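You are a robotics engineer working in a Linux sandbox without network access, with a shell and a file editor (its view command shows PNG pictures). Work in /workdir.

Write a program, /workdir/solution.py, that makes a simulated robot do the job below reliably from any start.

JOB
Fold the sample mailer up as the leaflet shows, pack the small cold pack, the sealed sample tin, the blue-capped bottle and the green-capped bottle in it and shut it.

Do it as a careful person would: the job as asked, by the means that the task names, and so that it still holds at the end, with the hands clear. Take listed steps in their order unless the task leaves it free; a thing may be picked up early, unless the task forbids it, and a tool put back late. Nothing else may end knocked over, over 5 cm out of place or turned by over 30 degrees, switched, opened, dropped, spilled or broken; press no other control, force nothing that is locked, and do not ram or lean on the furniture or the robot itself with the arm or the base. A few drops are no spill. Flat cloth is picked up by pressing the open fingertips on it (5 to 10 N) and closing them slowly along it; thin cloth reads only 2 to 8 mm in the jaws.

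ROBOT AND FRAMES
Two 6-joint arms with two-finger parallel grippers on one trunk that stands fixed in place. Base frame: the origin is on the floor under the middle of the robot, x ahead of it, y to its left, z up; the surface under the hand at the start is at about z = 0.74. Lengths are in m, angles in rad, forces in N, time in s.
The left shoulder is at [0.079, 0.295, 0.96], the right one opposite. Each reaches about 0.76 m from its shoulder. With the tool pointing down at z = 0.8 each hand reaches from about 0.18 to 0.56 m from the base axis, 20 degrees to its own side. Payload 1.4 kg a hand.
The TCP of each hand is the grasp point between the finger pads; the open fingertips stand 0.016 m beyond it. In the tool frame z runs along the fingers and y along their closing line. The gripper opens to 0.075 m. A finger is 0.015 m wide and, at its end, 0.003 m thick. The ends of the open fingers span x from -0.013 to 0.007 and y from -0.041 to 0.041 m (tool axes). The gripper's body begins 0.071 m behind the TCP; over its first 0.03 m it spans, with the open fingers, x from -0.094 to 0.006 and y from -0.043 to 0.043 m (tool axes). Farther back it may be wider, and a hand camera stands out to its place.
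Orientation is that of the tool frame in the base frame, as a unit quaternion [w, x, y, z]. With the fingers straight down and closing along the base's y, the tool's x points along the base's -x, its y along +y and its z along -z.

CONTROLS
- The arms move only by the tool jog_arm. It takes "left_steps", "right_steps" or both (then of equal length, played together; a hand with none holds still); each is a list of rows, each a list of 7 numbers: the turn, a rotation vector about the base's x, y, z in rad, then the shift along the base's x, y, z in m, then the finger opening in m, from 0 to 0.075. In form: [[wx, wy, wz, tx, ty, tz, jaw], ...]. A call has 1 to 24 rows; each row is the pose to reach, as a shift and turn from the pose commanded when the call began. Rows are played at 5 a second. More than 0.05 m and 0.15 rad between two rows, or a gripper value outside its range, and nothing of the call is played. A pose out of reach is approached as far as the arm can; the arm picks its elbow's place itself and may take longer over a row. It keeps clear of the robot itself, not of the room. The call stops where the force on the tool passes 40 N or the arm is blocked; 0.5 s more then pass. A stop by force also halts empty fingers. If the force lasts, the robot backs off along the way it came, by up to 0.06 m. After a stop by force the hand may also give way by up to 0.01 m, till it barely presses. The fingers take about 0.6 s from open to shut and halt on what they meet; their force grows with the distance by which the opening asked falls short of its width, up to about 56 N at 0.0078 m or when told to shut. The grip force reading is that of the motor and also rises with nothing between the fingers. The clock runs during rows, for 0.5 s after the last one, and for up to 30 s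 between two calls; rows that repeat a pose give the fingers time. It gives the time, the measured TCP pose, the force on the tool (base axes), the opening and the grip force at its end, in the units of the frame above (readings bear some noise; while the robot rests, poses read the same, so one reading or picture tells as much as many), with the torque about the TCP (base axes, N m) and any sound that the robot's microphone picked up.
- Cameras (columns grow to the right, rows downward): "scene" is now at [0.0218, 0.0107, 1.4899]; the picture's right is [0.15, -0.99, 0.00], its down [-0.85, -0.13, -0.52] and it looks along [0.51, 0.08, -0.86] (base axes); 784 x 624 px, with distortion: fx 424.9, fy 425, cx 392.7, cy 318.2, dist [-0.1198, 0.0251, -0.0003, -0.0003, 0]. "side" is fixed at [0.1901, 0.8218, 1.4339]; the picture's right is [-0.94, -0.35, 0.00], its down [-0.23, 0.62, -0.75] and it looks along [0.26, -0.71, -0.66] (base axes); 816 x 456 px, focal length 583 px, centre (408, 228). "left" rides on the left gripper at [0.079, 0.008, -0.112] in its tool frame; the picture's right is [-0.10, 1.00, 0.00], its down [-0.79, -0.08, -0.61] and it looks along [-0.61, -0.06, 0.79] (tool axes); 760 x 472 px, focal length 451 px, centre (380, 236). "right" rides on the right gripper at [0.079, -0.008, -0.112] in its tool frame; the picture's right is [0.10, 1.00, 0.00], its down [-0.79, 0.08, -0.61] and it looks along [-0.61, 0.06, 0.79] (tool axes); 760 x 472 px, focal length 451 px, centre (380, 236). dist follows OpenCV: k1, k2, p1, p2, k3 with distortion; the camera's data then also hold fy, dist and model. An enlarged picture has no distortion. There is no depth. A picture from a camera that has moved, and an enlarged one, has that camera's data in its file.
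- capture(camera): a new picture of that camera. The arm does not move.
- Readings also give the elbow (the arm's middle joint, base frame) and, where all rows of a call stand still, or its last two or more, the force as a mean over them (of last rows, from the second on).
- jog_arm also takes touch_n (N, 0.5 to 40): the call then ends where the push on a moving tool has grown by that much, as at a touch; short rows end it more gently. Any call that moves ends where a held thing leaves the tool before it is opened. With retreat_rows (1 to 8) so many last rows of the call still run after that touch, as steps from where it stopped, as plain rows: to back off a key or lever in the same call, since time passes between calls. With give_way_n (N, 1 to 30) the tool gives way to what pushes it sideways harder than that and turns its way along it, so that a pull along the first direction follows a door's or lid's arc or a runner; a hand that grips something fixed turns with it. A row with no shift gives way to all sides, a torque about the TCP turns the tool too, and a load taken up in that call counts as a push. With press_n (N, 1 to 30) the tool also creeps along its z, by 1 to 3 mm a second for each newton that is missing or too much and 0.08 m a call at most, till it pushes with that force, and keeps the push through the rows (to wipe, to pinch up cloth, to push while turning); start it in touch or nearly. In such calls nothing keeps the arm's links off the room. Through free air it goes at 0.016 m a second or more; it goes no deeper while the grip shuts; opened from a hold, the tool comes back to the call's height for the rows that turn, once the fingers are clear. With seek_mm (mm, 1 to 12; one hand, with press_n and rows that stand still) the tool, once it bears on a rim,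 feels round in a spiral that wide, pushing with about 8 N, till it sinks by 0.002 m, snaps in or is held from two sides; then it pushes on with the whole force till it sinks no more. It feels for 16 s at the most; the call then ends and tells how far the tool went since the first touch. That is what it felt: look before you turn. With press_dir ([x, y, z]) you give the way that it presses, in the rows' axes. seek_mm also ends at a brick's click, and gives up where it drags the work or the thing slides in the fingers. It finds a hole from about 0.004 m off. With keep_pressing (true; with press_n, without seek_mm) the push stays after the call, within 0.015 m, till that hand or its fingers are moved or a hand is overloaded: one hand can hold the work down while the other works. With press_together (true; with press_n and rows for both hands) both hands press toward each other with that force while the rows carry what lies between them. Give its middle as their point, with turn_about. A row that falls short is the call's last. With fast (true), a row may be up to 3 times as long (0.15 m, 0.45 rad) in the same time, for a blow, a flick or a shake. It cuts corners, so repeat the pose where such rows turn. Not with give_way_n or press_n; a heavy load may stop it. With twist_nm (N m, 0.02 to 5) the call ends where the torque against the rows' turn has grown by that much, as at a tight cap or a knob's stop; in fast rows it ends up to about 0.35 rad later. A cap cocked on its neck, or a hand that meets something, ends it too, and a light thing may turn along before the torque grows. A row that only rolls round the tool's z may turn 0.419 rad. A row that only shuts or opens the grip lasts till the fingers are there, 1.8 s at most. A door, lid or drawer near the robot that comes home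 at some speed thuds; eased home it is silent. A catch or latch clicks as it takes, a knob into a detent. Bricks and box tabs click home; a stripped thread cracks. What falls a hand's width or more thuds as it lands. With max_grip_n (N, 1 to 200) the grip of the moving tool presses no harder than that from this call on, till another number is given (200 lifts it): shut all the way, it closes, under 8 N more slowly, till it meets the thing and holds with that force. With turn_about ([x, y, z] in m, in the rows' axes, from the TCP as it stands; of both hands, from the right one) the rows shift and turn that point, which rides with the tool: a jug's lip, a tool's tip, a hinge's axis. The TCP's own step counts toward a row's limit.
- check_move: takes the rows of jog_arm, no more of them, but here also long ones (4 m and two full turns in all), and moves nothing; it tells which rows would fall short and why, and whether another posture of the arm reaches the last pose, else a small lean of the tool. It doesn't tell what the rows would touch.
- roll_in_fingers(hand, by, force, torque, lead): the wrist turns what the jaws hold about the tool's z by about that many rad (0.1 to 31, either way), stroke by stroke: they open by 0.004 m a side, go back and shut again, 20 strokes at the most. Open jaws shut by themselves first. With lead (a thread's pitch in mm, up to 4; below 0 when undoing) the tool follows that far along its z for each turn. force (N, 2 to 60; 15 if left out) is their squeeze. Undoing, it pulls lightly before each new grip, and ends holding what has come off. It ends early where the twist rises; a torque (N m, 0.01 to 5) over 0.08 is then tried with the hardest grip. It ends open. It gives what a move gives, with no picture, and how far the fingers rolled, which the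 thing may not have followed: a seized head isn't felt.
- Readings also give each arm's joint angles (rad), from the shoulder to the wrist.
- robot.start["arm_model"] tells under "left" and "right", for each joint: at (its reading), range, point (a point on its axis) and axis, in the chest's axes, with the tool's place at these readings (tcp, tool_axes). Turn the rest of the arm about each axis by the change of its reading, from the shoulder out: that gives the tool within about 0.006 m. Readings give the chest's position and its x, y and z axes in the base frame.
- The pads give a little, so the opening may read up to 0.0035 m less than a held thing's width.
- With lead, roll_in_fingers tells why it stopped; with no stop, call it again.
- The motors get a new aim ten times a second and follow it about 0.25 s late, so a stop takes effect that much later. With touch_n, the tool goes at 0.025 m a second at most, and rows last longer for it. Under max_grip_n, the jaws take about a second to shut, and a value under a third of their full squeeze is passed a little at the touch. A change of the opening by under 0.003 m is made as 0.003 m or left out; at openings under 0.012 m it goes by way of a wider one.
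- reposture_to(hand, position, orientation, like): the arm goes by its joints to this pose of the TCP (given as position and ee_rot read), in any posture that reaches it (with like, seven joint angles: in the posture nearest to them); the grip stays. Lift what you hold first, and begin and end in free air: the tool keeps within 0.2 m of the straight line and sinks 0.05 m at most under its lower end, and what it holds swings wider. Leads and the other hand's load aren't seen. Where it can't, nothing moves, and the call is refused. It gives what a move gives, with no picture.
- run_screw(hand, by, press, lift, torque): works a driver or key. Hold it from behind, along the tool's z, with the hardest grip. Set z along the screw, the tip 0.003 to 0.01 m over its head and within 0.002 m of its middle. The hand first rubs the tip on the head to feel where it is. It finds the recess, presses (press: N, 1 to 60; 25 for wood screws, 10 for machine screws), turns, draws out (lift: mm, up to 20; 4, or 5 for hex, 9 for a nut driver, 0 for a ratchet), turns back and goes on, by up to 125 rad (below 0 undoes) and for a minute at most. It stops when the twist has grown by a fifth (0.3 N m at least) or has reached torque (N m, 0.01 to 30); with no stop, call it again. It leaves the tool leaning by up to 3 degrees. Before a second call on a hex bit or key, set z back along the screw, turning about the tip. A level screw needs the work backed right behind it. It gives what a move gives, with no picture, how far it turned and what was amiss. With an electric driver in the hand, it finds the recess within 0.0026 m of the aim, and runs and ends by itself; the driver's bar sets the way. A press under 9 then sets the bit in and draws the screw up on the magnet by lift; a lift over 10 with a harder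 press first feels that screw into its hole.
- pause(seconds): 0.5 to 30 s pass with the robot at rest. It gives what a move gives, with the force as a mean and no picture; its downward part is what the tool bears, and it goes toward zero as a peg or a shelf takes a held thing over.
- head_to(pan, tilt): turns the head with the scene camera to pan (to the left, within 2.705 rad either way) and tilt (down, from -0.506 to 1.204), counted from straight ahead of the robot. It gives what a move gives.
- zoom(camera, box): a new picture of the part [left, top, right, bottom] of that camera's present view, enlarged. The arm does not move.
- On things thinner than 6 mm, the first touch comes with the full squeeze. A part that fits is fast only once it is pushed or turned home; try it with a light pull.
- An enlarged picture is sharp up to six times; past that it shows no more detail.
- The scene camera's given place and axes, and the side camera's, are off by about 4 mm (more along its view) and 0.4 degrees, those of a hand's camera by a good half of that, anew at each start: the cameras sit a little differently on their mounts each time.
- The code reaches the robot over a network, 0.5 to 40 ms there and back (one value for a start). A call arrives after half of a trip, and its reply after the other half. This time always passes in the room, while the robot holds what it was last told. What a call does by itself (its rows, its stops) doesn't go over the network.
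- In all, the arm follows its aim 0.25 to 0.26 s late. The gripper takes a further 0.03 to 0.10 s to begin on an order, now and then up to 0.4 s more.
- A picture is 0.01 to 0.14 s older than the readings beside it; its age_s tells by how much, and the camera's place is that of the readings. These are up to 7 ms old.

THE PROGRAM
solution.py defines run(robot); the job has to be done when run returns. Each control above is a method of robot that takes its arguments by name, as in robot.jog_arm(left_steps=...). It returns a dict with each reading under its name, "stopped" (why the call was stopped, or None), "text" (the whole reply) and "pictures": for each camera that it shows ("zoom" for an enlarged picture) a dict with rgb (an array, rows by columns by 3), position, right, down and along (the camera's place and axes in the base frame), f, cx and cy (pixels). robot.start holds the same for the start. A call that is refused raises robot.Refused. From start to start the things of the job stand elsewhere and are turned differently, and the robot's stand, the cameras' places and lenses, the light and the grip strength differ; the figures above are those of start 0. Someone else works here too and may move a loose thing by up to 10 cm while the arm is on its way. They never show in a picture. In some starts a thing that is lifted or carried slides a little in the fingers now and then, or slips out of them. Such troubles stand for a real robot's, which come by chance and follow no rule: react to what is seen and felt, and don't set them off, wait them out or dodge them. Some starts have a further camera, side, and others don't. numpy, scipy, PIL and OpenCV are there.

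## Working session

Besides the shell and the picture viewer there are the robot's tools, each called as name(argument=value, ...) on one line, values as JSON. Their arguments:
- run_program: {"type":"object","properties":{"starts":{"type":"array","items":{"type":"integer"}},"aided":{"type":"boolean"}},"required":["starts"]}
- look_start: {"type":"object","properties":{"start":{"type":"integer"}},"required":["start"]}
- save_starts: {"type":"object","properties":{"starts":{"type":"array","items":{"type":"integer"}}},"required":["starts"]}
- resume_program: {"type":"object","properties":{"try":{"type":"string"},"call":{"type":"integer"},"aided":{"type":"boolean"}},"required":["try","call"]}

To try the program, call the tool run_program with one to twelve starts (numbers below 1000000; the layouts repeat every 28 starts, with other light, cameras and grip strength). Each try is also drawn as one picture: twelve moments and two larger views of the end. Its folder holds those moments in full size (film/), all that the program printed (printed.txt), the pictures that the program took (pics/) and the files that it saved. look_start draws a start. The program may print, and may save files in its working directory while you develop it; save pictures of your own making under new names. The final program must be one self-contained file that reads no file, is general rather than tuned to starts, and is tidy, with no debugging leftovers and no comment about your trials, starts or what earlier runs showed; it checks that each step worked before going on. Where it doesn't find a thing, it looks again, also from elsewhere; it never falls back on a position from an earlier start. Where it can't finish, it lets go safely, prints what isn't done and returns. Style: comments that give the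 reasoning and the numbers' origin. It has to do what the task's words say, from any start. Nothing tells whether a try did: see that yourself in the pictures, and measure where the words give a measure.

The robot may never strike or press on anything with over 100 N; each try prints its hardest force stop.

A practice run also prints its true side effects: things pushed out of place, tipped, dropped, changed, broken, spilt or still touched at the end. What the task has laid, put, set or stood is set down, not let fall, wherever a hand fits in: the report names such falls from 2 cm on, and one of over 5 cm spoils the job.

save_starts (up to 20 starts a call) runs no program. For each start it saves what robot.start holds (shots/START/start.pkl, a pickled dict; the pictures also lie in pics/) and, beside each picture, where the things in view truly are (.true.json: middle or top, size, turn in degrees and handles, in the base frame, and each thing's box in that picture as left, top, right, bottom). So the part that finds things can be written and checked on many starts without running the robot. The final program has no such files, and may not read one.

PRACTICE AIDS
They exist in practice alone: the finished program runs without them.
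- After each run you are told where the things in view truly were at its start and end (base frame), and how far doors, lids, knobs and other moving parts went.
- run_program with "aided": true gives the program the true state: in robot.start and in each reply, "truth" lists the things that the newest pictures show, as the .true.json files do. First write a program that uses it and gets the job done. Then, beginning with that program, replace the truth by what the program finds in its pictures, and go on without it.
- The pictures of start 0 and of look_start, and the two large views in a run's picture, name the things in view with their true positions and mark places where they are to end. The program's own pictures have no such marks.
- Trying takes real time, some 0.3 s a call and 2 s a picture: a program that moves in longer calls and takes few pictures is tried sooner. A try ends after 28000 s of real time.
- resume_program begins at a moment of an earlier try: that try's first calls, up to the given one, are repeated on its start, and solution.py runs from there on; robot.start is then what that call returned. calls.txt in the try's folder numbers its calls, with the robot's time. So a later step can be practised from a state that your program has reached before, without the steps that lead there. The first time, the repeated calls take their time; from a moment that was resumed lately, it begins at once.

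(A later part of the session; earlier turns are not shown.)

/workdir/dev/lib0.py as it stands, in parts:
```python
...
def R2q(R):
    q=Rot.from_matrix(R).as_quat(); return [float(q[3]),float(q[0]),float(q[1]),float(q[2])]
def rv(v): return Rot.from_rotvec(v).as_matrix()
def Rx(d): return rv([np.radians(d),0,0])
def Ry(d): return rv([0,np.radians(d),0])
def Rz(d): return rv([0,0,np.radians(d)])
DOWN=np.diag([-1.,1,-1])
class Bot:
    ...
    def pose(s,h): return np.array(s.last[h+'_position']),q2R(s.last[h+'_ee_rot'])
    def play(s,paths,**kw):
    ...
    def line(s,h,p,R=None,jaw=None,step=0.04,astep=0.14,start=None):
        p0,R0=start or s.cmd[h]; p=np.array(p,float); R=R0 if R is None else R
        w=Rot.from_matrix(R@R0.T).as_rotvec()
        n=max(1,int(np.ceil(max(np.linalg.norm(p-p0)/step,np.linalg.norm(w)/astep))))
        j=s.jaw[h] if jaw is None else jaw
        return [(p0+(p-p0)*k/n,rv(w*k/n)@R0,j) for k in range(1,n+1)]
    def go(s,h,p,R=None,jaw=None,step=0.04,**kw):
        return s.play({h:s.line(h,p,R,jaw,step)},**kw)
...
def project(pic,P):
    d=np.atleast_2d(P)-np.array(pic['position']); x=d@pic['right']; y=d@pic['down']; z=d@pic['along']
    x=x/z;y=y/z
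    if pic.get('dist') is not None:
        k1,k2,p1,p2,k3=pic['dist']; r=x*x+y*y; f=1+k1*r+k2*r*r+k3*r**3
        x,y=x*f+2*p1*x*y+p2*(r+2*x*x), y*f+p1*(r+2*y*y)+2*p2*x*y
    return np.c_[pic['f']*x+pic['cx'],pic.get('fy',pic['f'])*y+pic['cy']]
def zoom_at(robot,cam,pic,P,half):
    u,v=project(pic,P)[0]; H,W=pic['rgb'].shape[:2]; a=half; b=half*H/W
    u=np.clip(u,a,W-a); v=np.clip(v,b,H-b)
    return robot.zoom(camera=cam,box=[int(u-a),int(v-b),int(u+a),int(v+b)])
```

```bash
cd /workdir; cut -c1-330 runs/003_start0/printed.txt | head -60; ls runs/003_start0/pics | grep png | tr '\n' ' '; cat > dev/mont.py <<'EOF'
import sys
from PIL import Image, ImageDraw
# usage: mont.py cols width files...
cols=int(sys.argv[1]); w=int(sys.argv[2]); fs=sys.argv[3:]
ims=[Image.open(f).convert('RGB') for f in fs]
ims=[i.resize((w,int(i.size[1]*w/i.size[0])),Image.LANCZOS) for i in ims]
rows=[ims[k:k+cols] for k in range(0,len(ims),cols)]
H=sum(max(i.size[1] for i in r) for r in rows)
W=Image.new('RGB',(cols*w,H)); y=0; k=0
for r in rows:
    for c,i in enumerate(r):
        W.paste(i,(c*w,y)); ImageDraw.Draw(W).text((c*w+3,y+3),fs[k].split('/')[-1][:-4],fill=(255,255,0)); k+=1
    y+=max(i.size[1] for i in r)
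W.save('/tmp/m.png')
EOF
cd runs/003_start0/pics; python3 /workdir/dev/mont.py 3 620 $(ls 0[123]*.png | head -15)
```

```text
/workdir/runs/003_start0 ['.link', 'solution.py', 'printed.txt', 'pics'] True 2
 left t 2.4 p [0.3293 0.4192 0.9992] err [-0.7 -0.8 -0.8] rot [ 0.3 -0.2  0.3] F [-1.2, -0.4, -0.7] w 0.0751 q [-0.361, 0.241, 0.0, 1.478, 1.417, 1.576, -0.354]
 right t 2.4 p [ 0.2986 -0.4208  0.9998] err [-1.4 -0.8 -0.2] rot [-1.  -0.3 -0.3] F [-3.1, 2.2, -2.4] w 0.0751 q [-0.398, 0.126, 0.0, 1.613, 1.393, 1.585, -0.393]
time: 2.4
left_position: [0.3293, 0.4192, 0.9992]
left_ee_rot: [0.002, -0.003, 1.0, 0.003]
left_wrist_force: [-1.2, -0.4, -0.7]
left_torque: [0.02, -0.04, 0.06]
left_gripper_width: 0.0751
left_gripper_force: 0.0
left_joint angles: [-0.361, 0.241, 0.0, 1.478, 1.417, 1.576, -0.354]
left_elbow: [0.1369, 0.3289, 1.216]
right_position: [0.2986, -0.4208, 0.9998]
right_ee_rot: [0.003, 0.003, 1.0, -0.009]
right_wrist_force: [-3.1, 2.2, -2.4]
right_torque: [-0.07, -0.01, -0.02]
right_gripper_width: 0.0751
right_gripper_force: 0.1
right_joint angles: [-0.398, 0.126, 0.0, 1.613, 1.393, 1.585, -0.393]
right_elbow: [0.109, -0.3209, 1.222]
left joints allow a turn about the tool's z of: [1.745, -2.443]
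right joints allow a turn about the tool's z of: [2.618, -1.745]
chest position: [-0.0002, -0.0001, 0.9601]
chest axes: [[1.0, 0.0, 0.0], [0.0, 1.0, 0.0], [0.0, 0.0, 1.0]]
head pan, tilt: [0.155, 1.028]
{'position': array([0.0218, 0.0107, 1.4899]), 'right': array([ 0.1551, -0.9879,  0.    ]), 'down': array([-0.8456, -0.1328, -0.5171]), 'along': array([ 0.5108,  0.0802, -0.8559]), 'f': 424.9, 'cx': 392.7, 'cy': 318.2, 'fy': 425.0, 'dist': array([-0.1198,  0.0251, -0.0003, -0.0003,  0.    ]), 'model': 'radial', 'age_s': 0.019}
16 ['', 'k', 'inside', 'tin', 'ttle', 'ottle', 'left inner wall', 'right inner wall', 'left front ear', 'left wall top', 'right wall top', 'left outer wall', 'right outer wall', 'right front ear', 'right back ear', 'left back ear']
16 ['', 'k', 'inside', 'tin', 'ttle', 'ottle', 'left inner wall', 'right inner wall', 'left front ear', 'left wall top', 'right wall top', 'left outer wall', 'right outer wall', 'right front ear', 'right back ear', 'left back ear']
16 ['', 'k', 'inside', 'tin', 'ttle', 'ottle', 'left inner wall', 'right inner wall', 'left front ear', 'left wall top', 'right wall top', 'left outer wall', 'right outer wall', 'right front ear', 'right back ear', 'left back ear']
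16 ['', 'k', 'inside', 'tin', 'ttle', 'ottle', 'left inner wall', 'right inner wall', 'left front ear', 'left wall top', 'right wall top', 'left outer wall', 'right outer wall', 'right front ear', 'right back ear', 'left back ear']
16 ['', 'k', 'inside', 'tin', 'ttle', 'ottle', 'left inner wall', 'right inner wall', 'left front ear', 'left wall top', 'right wall top', 'left outer wall', 'right outer wall', 'right front ear', 'right back ear', 'left back ear']
{'name': 'sample mailer', 'centre': [0.434, 0.024, 0.741], 'size': [0.206, 0.108, 0.003], 'yaw': -102.0, 'tilt': 0, 'foot_top_z': [0.74, 0.743]}
{'name': 'small cold pack', 'centre': [0.553, -0.292, 0.749], 'size': [0.085, 0.05, 0.018], 'yaw': -42.0, 'tilt': 0, 'foot_top_z': [0.74, 0.758]}
{'name': 'sample mailer inside', 'top': [0.438, 0.023, 0.743], 'size': [0.162, 0.081], 'yaw': -102.0}
{'name': 'sealed sample tin', 'centre': [0.346, -0.294, 0.751], 'size': [0.05, 0.05, 0.022], 'yaw': 144.0, 'tilt': 0, 'foot_top_z': [0.74, 0.762]}
{'name': 'blue-capped bottle', 'centre': [0.389, 0.423, 0.753], 'size': [0.074, 0.026, 0.026], 'yaw': -12.0, 'tilt': 0, 'foot_top_z': [0.74, 0.766]}
{'name': 'green-capped bottle', 'centre': [0.626, 0.329, 0.753], 'size': [0.074, 0.026, 0.026], 'yaw': -111.0, 'tilt': 0, 'foot_top_z': [0.74, 0.766]}
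{'name': 'sample mailer left inner wall', 'centre': [0.478, 0.226, 0.741], 'handles': [[0.483, 0.25, 0.741]], 'moves': 'turns', 'axis': [0.98, -0.21, 0.0], 'pivot': [0.471, 0.195, 0.741], 'now': 0.0, 'shut_open': [90.0, 0.0]}
{'name': 'sample mailer right inner wall', 'centre': [0.39, -0.179, 0.741], 'handles': [[0.384, -0.202, 0.741]], 'moves': 'turns', 'axis': [-0.98, 0.21, 0.0], 'pivot': [0.396, -0.147, 0.741], 'now': 0.0, 'shut_open': [90.0, 0.0]}
{'name': 'sample mailer left front ear', 'centre': [0.377, 0.163, 0.741], 'handles': [[0.385, 0.18, 0.741]], 'moves': 'turns', 'axis': [0.98, -0.21, 0.0], 'pivot': [0.37, 0.14, 0.741], 'now': -0.0, 'shut_open': [90.0, 0.0]}
{'name': 'sample mailer left wall top', 'centre': [0.47, 0.192, 0.741], 'moves': 'turns', 'axis': [0.98, -0.21, 0.0], 'pivot': [0.47, 0.188, 0.741], 'now': 0.0, 'shut_open': [90.0, 0.0]}
{'name': 'sample mailer right wall top', 'centre': [0.397, -0.144, 0.741], 'moves': 'turns', 'axis': [-0.98, 0.21, 0.0], 'pivot': [0.398, -0.141, 0.741], 'now': 0.0, 'shut_open': [90.0, 0.0]}
{'name': 'sample mailer left outer wall', 'centre': [0.463, 0.157, 0.741], 'moves': 'turns', 'axis': [0.98, -0.21, 0.0], 'pivot': [0.456, 0.125, 0.741], 'now': -0.0, 'shut_open': [90.0, 0.0]}
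{'name': 'sample mailer right outer wall', 'centre': [0.405, -0.109, 0.741], 'moves': 'turns', 'axis': [-0.98, 0.21, 0.0], 'pivot': [0.412, -0.077, 0.741], 'now': -0.0, 'shut_open': [90.0, 0.0]}
{'name': 'sample mailer right front ear', 'centre': [0.324, -0.079, 0.741], 'handles': [[0.324, -0.098, 0.741]], 'moves': 'turns', 'axis': [-0.98, 0.21, 0.0], 'pivot': [0.327, -0.055, 0.741], 'now': -0.0, 'shut_open': [90.0, 0.0]}
{'name': 'sample mailer right back ear', 'centre': [0.49, -0.115, 0.741], 'handles': [[0.483, -0.132, 0.741]], 'moves': 'turns', 'axis': [-0.98, 0.21, 0.0], 'pivot': [0.498, -0.092, 0.741], 'now': 0.0, 'shut_open': [90.0, 0.0]}
{'name': 'sample mailer left back ear', 'centre': [0.543, 0.127, 0.741], 'handles': [[0.543, 0.145, 0.741]], 'moves': 'turns', 'axis': [0.98, -0.21, 0.0], 'pivot': [0.54, 0.103, 0.741], 'now': 0.0, 'shut_open': [90.0, 0.0]}
 left t 5.3 p [0.4161 0.2009 0.8631] err [-3.9  0.9  3.1] rot [-0.   0.6 -0.3] F [-2.5, 1.4, 0.5] w 0.0751 q [0.243, 0.618, 0.0, 1.484, 1.049, 1.569, 0.237]
 left t 7.3 p [0.4162 0.2006 0.8632] err [-3.8  0.6  3.2] rot [-0.   0.6 -0.1] F [-3.0, 0.5, 0.3] w 0.0 q [0.243, 0.618, 0.0, 1.484, 1.049, 1.569, 0.241]
 left t 10.5 p [0.4188 0.2015 0.8557] err [-1.2  1.5 -4.3] rot [0.3 0.8 0.6] F [2.7, -1.1, -0.4] w 0.0 q [0.356, 0.583, 0.0, 1.571, 1.002, 1.569, -0.855]
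 left t 13.8 p [0.4194 0.2015 0.8619] err [-0.6  1.5  1.9] rot [-20.3  13.4 -16.3] F [-3.4, 2.6, 0.7] w 0.0 q [0.595, 1.047, 0.0, 1.115, 1.522, 2.484, 0.449]
 left t 15.8 p [0.4192 0.2014 0.8614] err [-0.8  1.4  1.4] rot [-20.   13.1 -16.2] F [1.1, -0.1, 0.6] w 0.0748 q [0.595, 1.052, 0.0, 1.112, 1.529, 2.487, 0.457]
left hand would fall short: row 1 (row 1: joint 4 at its end (1 is at the shoulder); short by 0.488 m and 0.0 rad; no clear posture reaches the last pose from here)
000_left.png 000_right.png 000_scene.png 000_side.png 002_scene.png 003_zoom.png 004_zoom.png 005_zoom.png 006_zoom.png 007_zoom.png 008_zoom.png 011_zoom.png 012_zoom.png 013_left.png 016_zoom.png 017_zoom.png 018_left.png 022_zoom.png 023_zoom.png 024_left.png 027_zoom.png 028_zoom.png 029_left.png 033_zoom.png 034_zoom.png 035_left.png 
```

View /tmp/m.png

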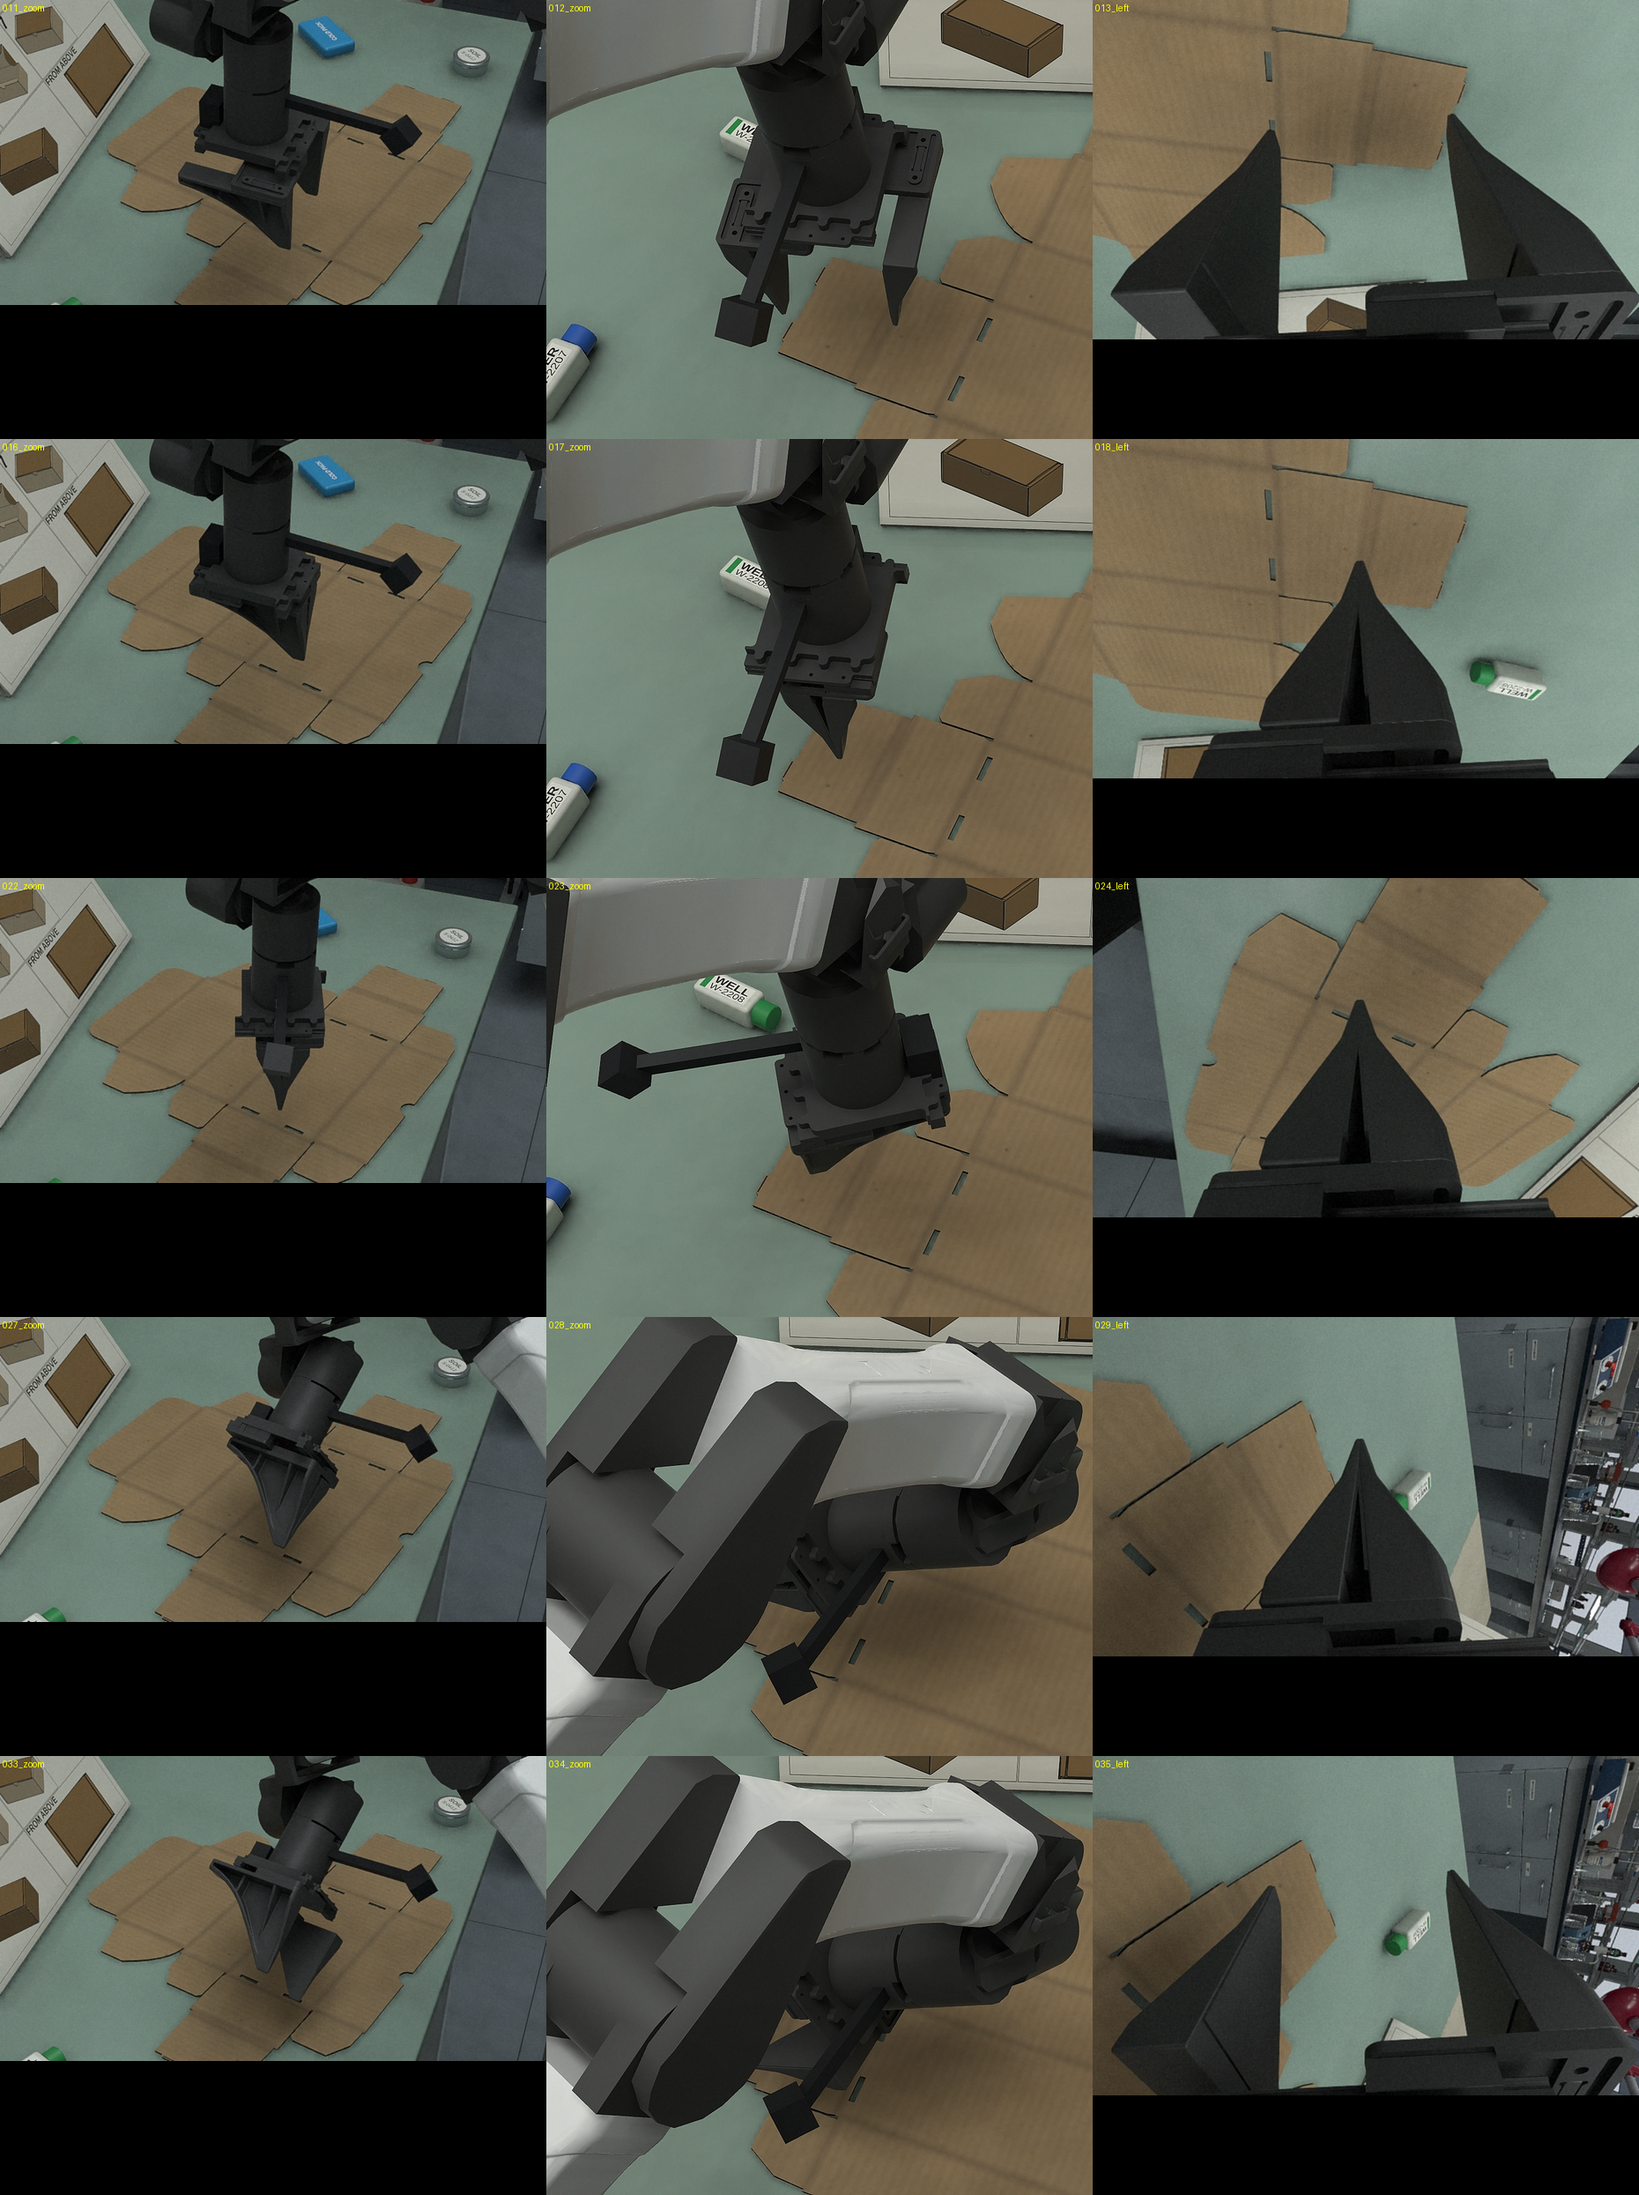

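```bash
cd /workdir; cat > dev/pics.py <<'EOF'
import json,numpy as np,cv2
from PIL import Image
def load(path):
    path=path.replace('.png','')
    d=json.load(open(path+'.json'))
    for k in('position','right','down','along','dist'):
        if k in d: d[k]=np.array(d[k],float)
    d['rgb']=np.array(Image.open(path+'.png').convert('RGB'))
    return d
EOF
cat > /tmp/a.py <<'EOF'
import sys; sys.path.insert(0,'dev')
from lib0 import *; from pics import load
c=np.array([0.434,0.024]); a=np.radians(-12)
ex=np.array([np.cos(a),np.sin(a)]); ey=np.array([-np.sin(a),np.cos(a)])
# rows: X from .29 down to -.14 ; cols: Y from .23 to -.23
res=0.00025
X=np.arange(0.29,-0.14,-res); Y=np.arange(0.23,-0.23,-res)
XX,YY=np.meshgrid(X,Y,indexing='ij')
P=np.c_[c[0]+XX.ravel()*ex[0]+YY.ravel()*ey[0],c[1]+XX.ravel()*ex[1]+YY.ravel()*ey[1],np.full(XX.size,0.743)]
out=np.zeros(XX.shape+(3,),np.uint8)
for n in ('008','007','005','006','003','004'):
    p=load(f'runs/003_start0/pics/{n}_zoom')
    uv=project(p,P).astype(np.float32).reshape(XX.shape+(2,))
    im=cv2.remap(p['rgb'],uv[...,0]-.5,uv[...,1]-.5,cv2.INTER_CUBIC)
    ok=(uv[...,0]>2)&(uv[...,0]<780)&(uv[...,1]>2)&(uv[...,1]<p['rgb'].shape[0]-3)
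    out[ok]=im[ok]
cv2.imwrite('/tmp/rect.png',out[...,::-1])
out=np.clip(out.astype(float)*1.5,0,255).astype(np.uint8)
for x in range(-140,290,20):
    r=int((0.29-x/1000)/res); cv2.line(out,(0,r),(out.shape[1],r),(0,0,255) if x%100 else (255,0,0),1); cv2.putText(out,str(x),(2,r-2),0,0.5,(255,255,0))
for y in range(-220,230,20):
    r=int((0.23-y/1000)/res); cv2.line(out,(r,0),(r,out.shape[0]),(0,0,255) if y%100 else (255,0,0),1); cv2.putText(out,str(y),(r+2,12),0,0.5,(255,255,0))
cv2.imwrite('/tmp/m.png',out[...,::-1])
EOF
python3 /tmp/a.py
```

```text
(no output)
```

View /tmp/m.png

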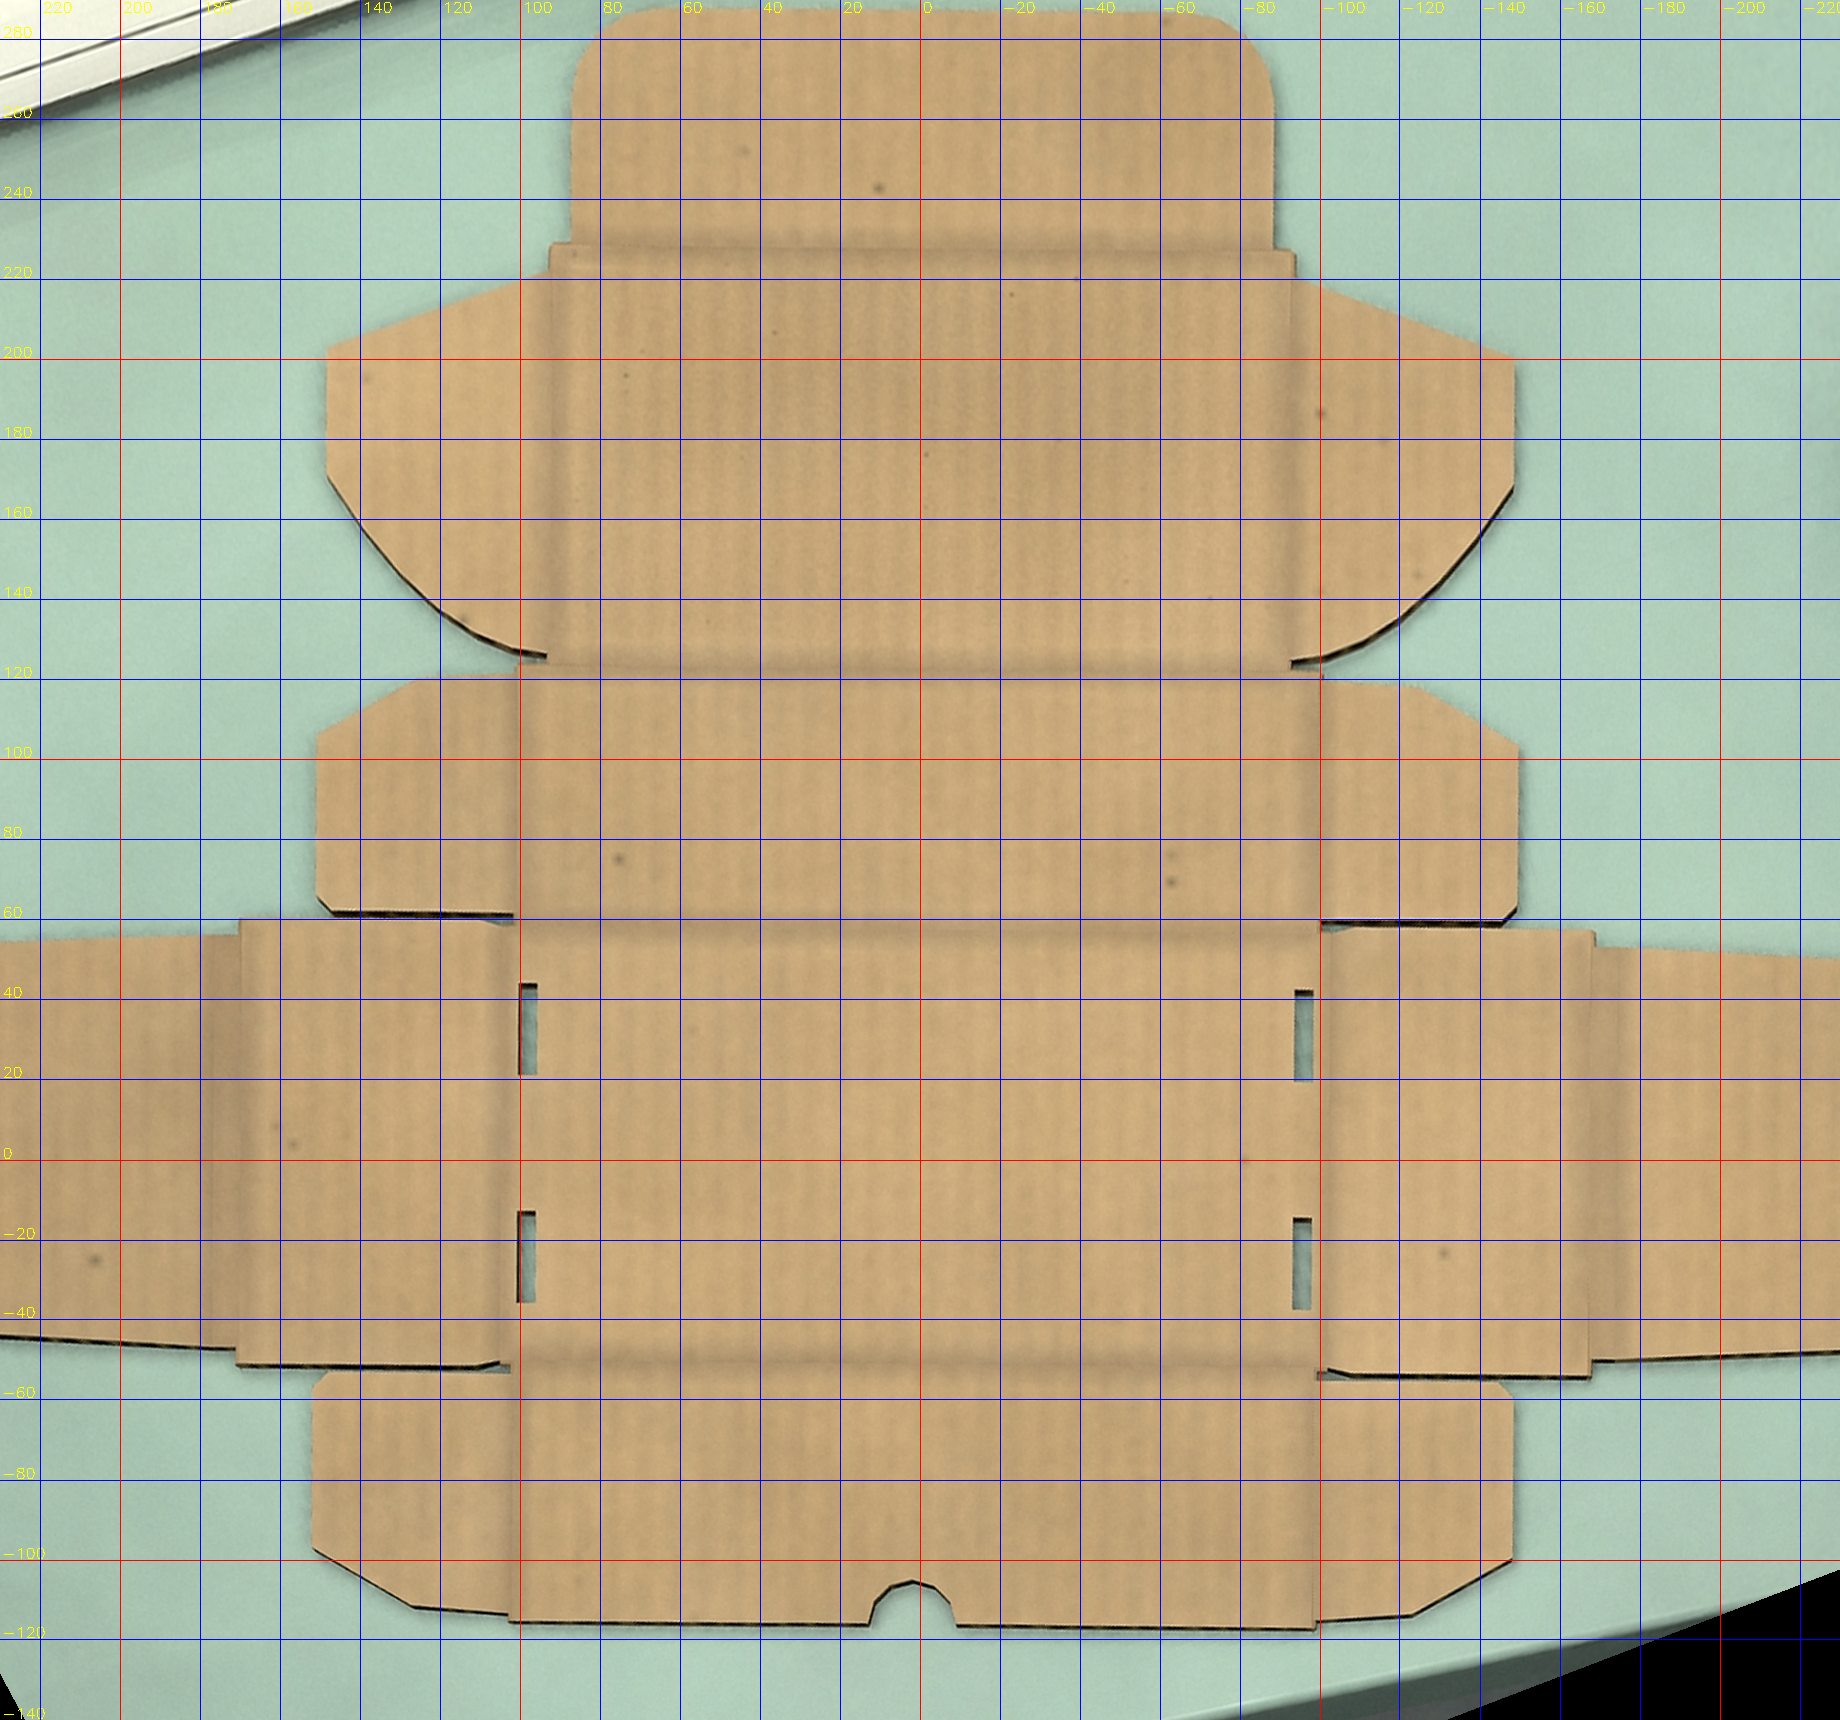

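```bash
cd /workdir; cat >> dev/lib0.py <<'EOF'
class Kin:
    def __init__(s,m,chest):
        k=[0,1,3,4,5,6]
        s.q0=np.array(m['at'])[k]; s.lim=np.array(m['range'])[k]
        s.pt=np.array(m['point'])[k]+chest; s.ax=np.array(m['axis'])[k]; s.ax/=np.linalg.norm(s.ax,axis=1)[:,None]
        s.p=np.array(m['tcp'])+chest; u,_,v=np.linalg.svd(np.array(m['tool_axes']).T); s.R=u@v
    def fk(s,q):
        R=np.eye(3); t=np.zeros(3); A=[];P=[]
        for i in range(6):
            A.append(R@s.ax[i]); P.append(R@s.pt[i]+t)
            r=cv2.Rodrigues(s.ax[i]*(q[i]-s.q0[i]))[0]; t=R@(s.pt[i]-r@s.pt[i])+t; R=R@r
        p=R@s.p+t; A=np.array(A);P=np.array(P)
        return p,R@s.R,np.r_[np.cross(A,p-P).T,A.T],P
    def ik(s,p,R,q=None):
        q=s.q0.copy() if q is None else np.array(q,float)
        for _ in range(60):
            x,Q,J,_=s.fk(q); e=np.r_[p-x,0.2*cv2.Rodrigues(R@Q.T)[0].ravel()]; J[3:]*=0.2
            if np.linalg.norm(e)<1e-4: break
            d=np.linalg.solve(J.T@J+1e-4*np.eye(6),J.T@e); q=np.clip(q+d*min(1,0.4/np.abs(d).max()),s.lim[:,0],s.lim[:,1])
        return q,np.linalg.norm(e)
def angles(r):
    return {t['name'][14:]:t['now'] for t in r.get('truth',[]) if 'now' in t}
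def mpose(r):
    return [(t['centre'],t['yaw'],t['tilt']) for t in r.get('truth',[]) if t['name']=='sample mailer']
EOF
cat > /tmp/e.py <<'EOF'
def run(robot):
    b=Bot(robot); sc=robot.start['pictures']['scene']; sd=robot.start['pictures']['side']
    Rm=Rz(-12); M=lambda x,y,z: np.array([0.434,0.024,0.740])+Rm@np.array([x,y,z])/1000
    TIP=np.array([0,0,0.016])
    # right hand holds the base
    Rr=Rm@Rx(30)@DOWN
    Rl=Rm@Rx(-35)@DOWN
    b.play({'left':b.line('left',M(0,260,40)-Rl@TIP,Rl,0.0),'right':b.line('right',M(0,-40,40)-Rr@TIP,Rr,0.0)})
    for z in (20,10,5,0,-5,-10):
        b.play({'left':b.line('left',M(0,260,z)-Rl@TIP),'right':b.line('right',M(0,-40,z)-Rr@TIP)})
        for h in('left','right'):
            p,R=b.pose(h); print(z,h,'tipz',((p+R@TIP)[2]-0.74).round(4),b.last[h+'_wrist_force'],b.last[h+'_torque'])
    def look(tag):
        p,R=b.pose('left'); t=Rm.T@(p+R@TIP-M(0,0,0))*1000
        r=zoom_at(robot,'side',sd,M(0,190,30),110)
        print(tag,t.round(1),b.last['left_wrist_force'],{k:v for k,v in angles(r).items() if abs(v)>.5},mpose(r))
    b.go('left',M(0,260,-3)-Rl@TIP); look('down')
    b.go('left',M(0,228,-3)-Rl@TIP,step=0.01); look('push')
    b.go('left',M(0,228,12)-Rl@TIP,step=0.005); look('lift')
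    b.go('left',M(0,215,25)-Rl@TIP,step=0.005); look('lift')
    b.go('left',M(0,190,40)-Rl@TIP,step=0.01); look('lift')
    b.go('left',M(0,150,45)-Rl@TIP,step=0.01); look('lift')
    b.go('left',M(0,110,45)-Rl@TIP,step=0.01); look('lift')
    b.go('left',M(0,260,45)-Rl@TIP,step=0.02); look('back')
    robot.pause(seconds=10); look('later')
EOF
cat dev/lib0.py /tmp/e.py > solution.py
```

```text
(no output)
```

run_program(starts=[0], aided=true)

```text
start 0: the program ran to its end; ended at 28 s after 25 calls; force stops 0; side effects: ml box is still touched; picture: runs/004_start0/film.png
truly, at the start (base frame, m): sample mailer middle [0.434, 0.024, 0.741], turned -102.0 degrees; small cold pack middle [0.553, -0.292, 0.749], turned -42.0 degrees; sample mailer inside top [0.438, 0.023, 0.743], turned -102.0 degrees; sealed sample tin middle [0.346, -0.294, 0.751], turned 144.0 degrees; blue-capped bottle middle [0.389, 0.423, 0.753], turned -12.0 degrees; green-capped bottle middle [0.626, 0.329, 0.753], turned -111.0 degrees; sample mailer right front ear middle [0.324, -0.079, 0.741], turned to -0.0 degrees (shut 90.0, open 0.0); sample mailer left front ear middle [0.377, 0.163, 0.741], turned to -0.0 degrees (shut 90.0, open 0.0); sample mailer right outer wall middle [0.405, -0.109, 0.741], turned to -0.0 degrees (shut 90.0, open 0.0); sample mailer right wall top middle [0.397, -0.144, 0.741], turned to 0.0 degrees (shut 90.0, open 0.0); sample mailer right inner wall middle [0.39, -0.179, 0.741], turned to 0.0 degrees (shut 90.0, open 0.0); sample mailer front wall middle [0.35, 0.042, 0.741], turned to 0.0 degrees (shut 90.0, open 0.0); sample mailer left wall top middle [0.47, 0.192, 0.741], turned to 0.0 degrees (shut 90.0, open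 0.0); sample mailer left outer wall middle [0.463, 0.157, 0.741], turned to -0.0 degrees (shut 90.0, open 0.0); sample mailer left inner wall middle [0.478, 0.226, 0.741], turned to 0.0 degrees (shut 90.0, open 0.0); sample mailer right back ear middle [0.49, -0.115, 0.741], turned to 0.0 degrees (shut 90.0, open 0.0)
truly, at the end (base frame, m): sample mailer middle [0.435, 0.025, 0.741], turned -102.0 degrees; small cold pack middle [0.553, -0.292, 0.749], turned -42.0 degrees; sample mailer inside top [0.438, 0.024, 0.743], turned -102.0 degrees; sealed sample tin middle [0.346, -0.294, 0.751], turned 144.0 degrees; blue-capped bottle middle [0.389, 0.423, 0.753], turned -12.0 degrees; green-capped bottle middle [0.626, 0.329, 0.753], turned -111.0 degrees; sample mailer left inner wall middle [0.479, 0.228, 0.742], turned to -0.0 degrees (shut 90.0, open 0.0); sample mailer right outer wall middle [0.406, -0.108, 0.741], turned to 0.0 degrees (shut 90.0, open 0.0); sample mailer back wall middle [0.519, 0.007, 0.741], turned to 0.0 degrees (shut 90.0, open 0.0); sample mailer front wall middle [0.35, 0.044, 0.742], turned to 0.0 degrees (shut 90.0, open 0.0); sample mailer right back ear middle [0.491, -0.114, 0.741], turned to 0.0 degrees (shut 90.0, open 0.0); sample mailer left wall top middle [0.471, 0.193, 0.742], turned to -0.0 degrees (shut 90.0, open 0.0); sample mailer right front ear middle [0.325, -0.078, 0.742], turned to 0.0 degrees (shut 90.0, open 0.0); sample mailer right wall top middle [0.398, -0.143, 0.741], turned to -0.0 degrees (shut 90.0, open 0.0); sample mailer left outer wall middle [0.464, 0.158, 0.742], turned to 0.0 degrees (shut 90.0, open 0.0); sample mailer right inner wall middle [0.39, -0.177, 0.741], turned to -0.0 degrees (shut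 90.0, open 0.0)
truly, parts that move: sample mailer right front ear turns from 90 (shut) to 0 (open) degrees: -0 at the start, -0 to -0 on the way, 0 at the end; sample mailer left front ear turns from 90 (shut) to 0 (open) degrees: -0 at the start, -0 to -0 on the way, -0 at the end; sample mailer right outer wall turns from 90 (shut) to 0 (open) degrees: -0 at the start, -0 to -0 on the way, 0 at the end; sample mailer right wall top turns from 90 (shut) to 0 (open) degrees: 0 at the start, 0 to 0 on the way, -0 at the end; sample mailer right inner wall turns from 90 (shut) to 0 (open) degrees: 0 at the start, 0 to 0 on the way, -0 at the end; sample mailer front wall turns from 90 (shut) to 0 (open) degrees: 0 at the start, 0 to 0 on the way, 0 at the end; sample mailer left wall top turns from 90 (shut) to 0 (open) degrees: 0 at the start, 0 to 0 on the way, -0 at the end; sample mailer left outer wall turns from 90 (shut) to 0 (open) degrees: -0 at the start, -0 to -0 on the way, 0 at the end
20 left tipz 0.0259 [0.7, -0.3, -0.3] [0.02, 0.11, 0.02]
20 right tipz 0.0261 [-0.7, 0.4, 1.0] [-0.05, 0.03, -0.01]
10 left tipz 0.0164 [-4.3, -1.8, 0.1] [0.0, 0.04, -0.01]
10 right tipz 0.0165 [1.9, 1.3, 1.2] [-0.05, -0.01, 0.0]
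5 left tipz 0.0111 [-0.2, -0.5, 1.5] [0.02, 0.08, 0.02]
5 right tipz 0.0118 [-1.6, 0.2, 2.4] [-0.05, 0.0, 0.0]
0 left tipz 0.0068 [0.8, -0.2, -0.1] [0.02, 0.09, 0.01]
0 right tipz 0.0096 [-0.8, -0.2, 2.6] [-0.08, 0.02, 0.04]
-5 left tipz 0.0038 [1.5, 0.5, 1.6] [0.06, 0.06, -0.01]
-5 right tipz 0.0093 [-0.9, -0.7, 3.3] [-0.05, 0.06, 0.01]
-10 left tipz 0.0034 [-3.1, -0.7, 4.3] [0.07, -0.04, -0.05]
-10 right tipz 0.0086 [-1.6, -0.8, 4.4] [-0.11, 0.04, 0.0]
down [  0.6 259.8   3.9] [0.3, 0.0, 2.6] {} [([0.434, 0.025, 0.741], -102.0, 0)]
push [  3.1 245.9   3.2] [3.4, 5.9, 4.0] {} [([0.434, 0.025, 0.741], -102.0, 0)]
lift [  0.7 236.9   4.2] [4.0, 2.1, -1.8] {} [([0.435, 0.025, 0.741], -102.0, 0)]
lift [  0.1 219.4  15.4] [7.2, 1.2, -1.7] {} [([0.434, 0.025, 0.741], -102.0, 0)]
lift [ -4.3 192.7  32.2] [4.5, 1.1, -0.5] {} [([0.435, 0.025, 0.741], -102.0, 0)]
lift [ -3.5 154.   37.4] [3.5, 0.0, -0.4] {} [([0.435, 0.025, 0.741], -102.0, 0)]
lift [ -3.9 114.   37.1] [1.6, 0.9, 0.3] {} [([0.435, 0.025, 0.741], -102.0, 0)]
back [  5.  257.4  51.9] [-5.1, -0.4, 0.6] {} [([0.435, 0.025, 0.741], -102.0, 0)]
later [  5.  257.4  51.9] [-5.1, -0.4, 0.6] {} [([0.435, 0.025, 0.741], -102.0, 0)]
```

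```bash
cd /workdir/runs/004_start0/pics; python3 /workdir/dev/mont.py 2 700 $(ls *zoom.png | head -4)
```

```text
(no output)
```

View /tmp/m.png

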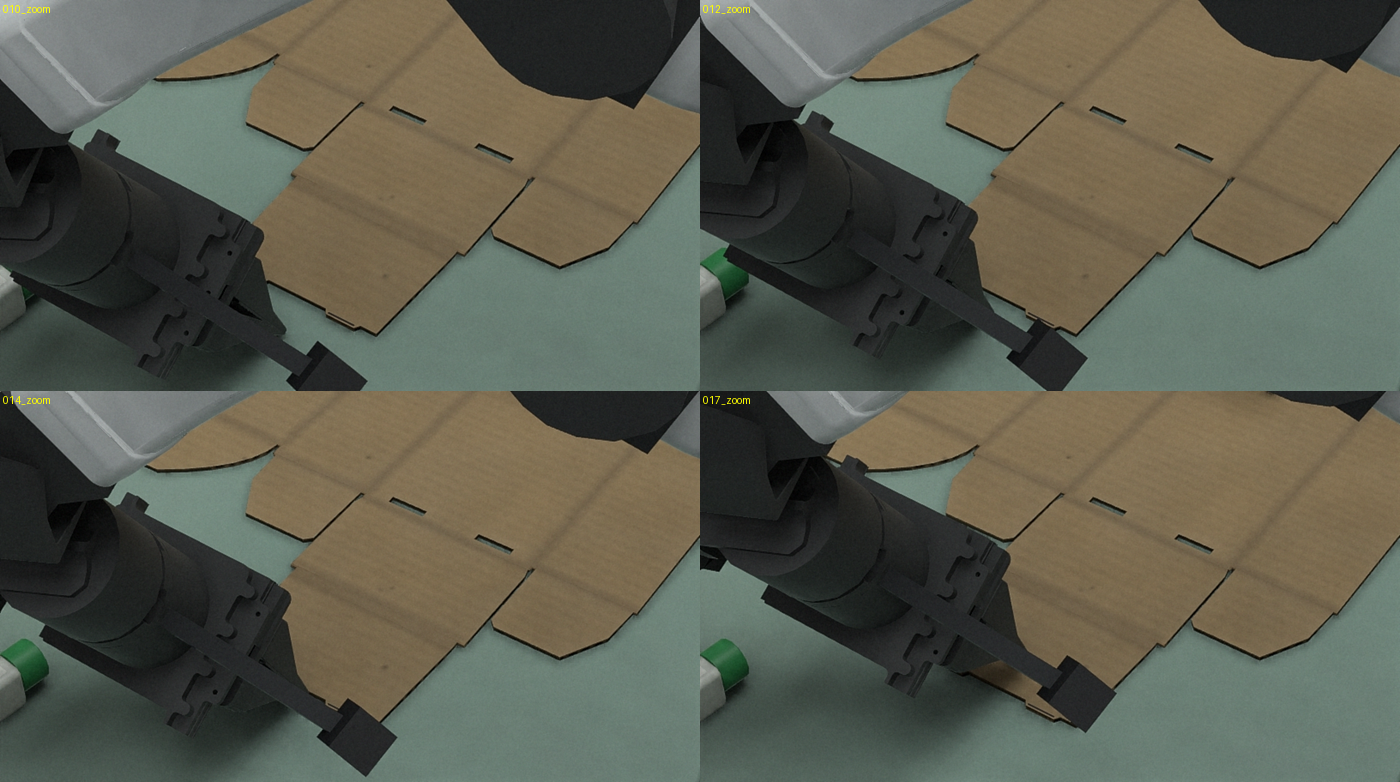

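```bash
cd /workdir; cat > /tmp/e.py <<'EOF'
def run(robot):
    b=Bot(robot); st=robot.start
    t=[t for t in st['truth'] if t['name']=='sample mailer'][0]
    K={h:Kin(st['arm_model'][h],np.array([0,0,0.96])) for h in('left','right')}
    rng=np.random.default_rng(1); log=[]
    park={'left':[0.3,0.42,0.98],'right':[0.3,-0.42,0.98]}
    for h in park:
        r=robot.reposture_to(hand=h,position=park[h],orientation=R2q(DOWN)); b.last=r; b.cmd[h]=(np.array(park[h]),DOWN)
    print(r['text'][:300])
    robot.capture(camera='scene')
    for h,sg in(('left',1),('right',-1)):
        n=0
        while n<14:
            p=np.array([t['centre'][0]+rng.uniform(-.08,.06),t['centre'][1]+sg*rng.uniform(-0.02,0.13),rng.uniform(0.81,0.86)])
            R=Rx(-sg*rng.uniform(-10,40))@Ry(rng.uniform(-35,10))@Rz(-sg*rng.uniform(-30,100))@DOWN
            q,e=K[h].ik(p,R)
            if e>1e-3 or (np.minimum(q-K[h].lim[:,0],K[h].lim[:,1]-q)<0.15).any(): continue
            n+=1
            for k in range(4):
                if k: 
                    p=p+rng.normal(0,0.008,3); R=rv(rng.normal(0,0.04,3))@R
                b.go(h,p,R,0.0)
                e=dict(h=h,p=p,R=R,r={k:v for k,v in b.last.items() if k not in('pictures','truth','text')})
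                if k in(0,3):
                    pic=robot.capture(camera=h)['pictures'][h]; e['pic']=pic
                log.append(e)
        b.go(h,park[h],DOWN)
    pickle.dump(dict(log=log,model=st['arm_model'],t=t),open('log.pkl','wb'))
EOF
cat dev/lib0.py /tmp/e.py > solution.py
```

```text
(no output)
```

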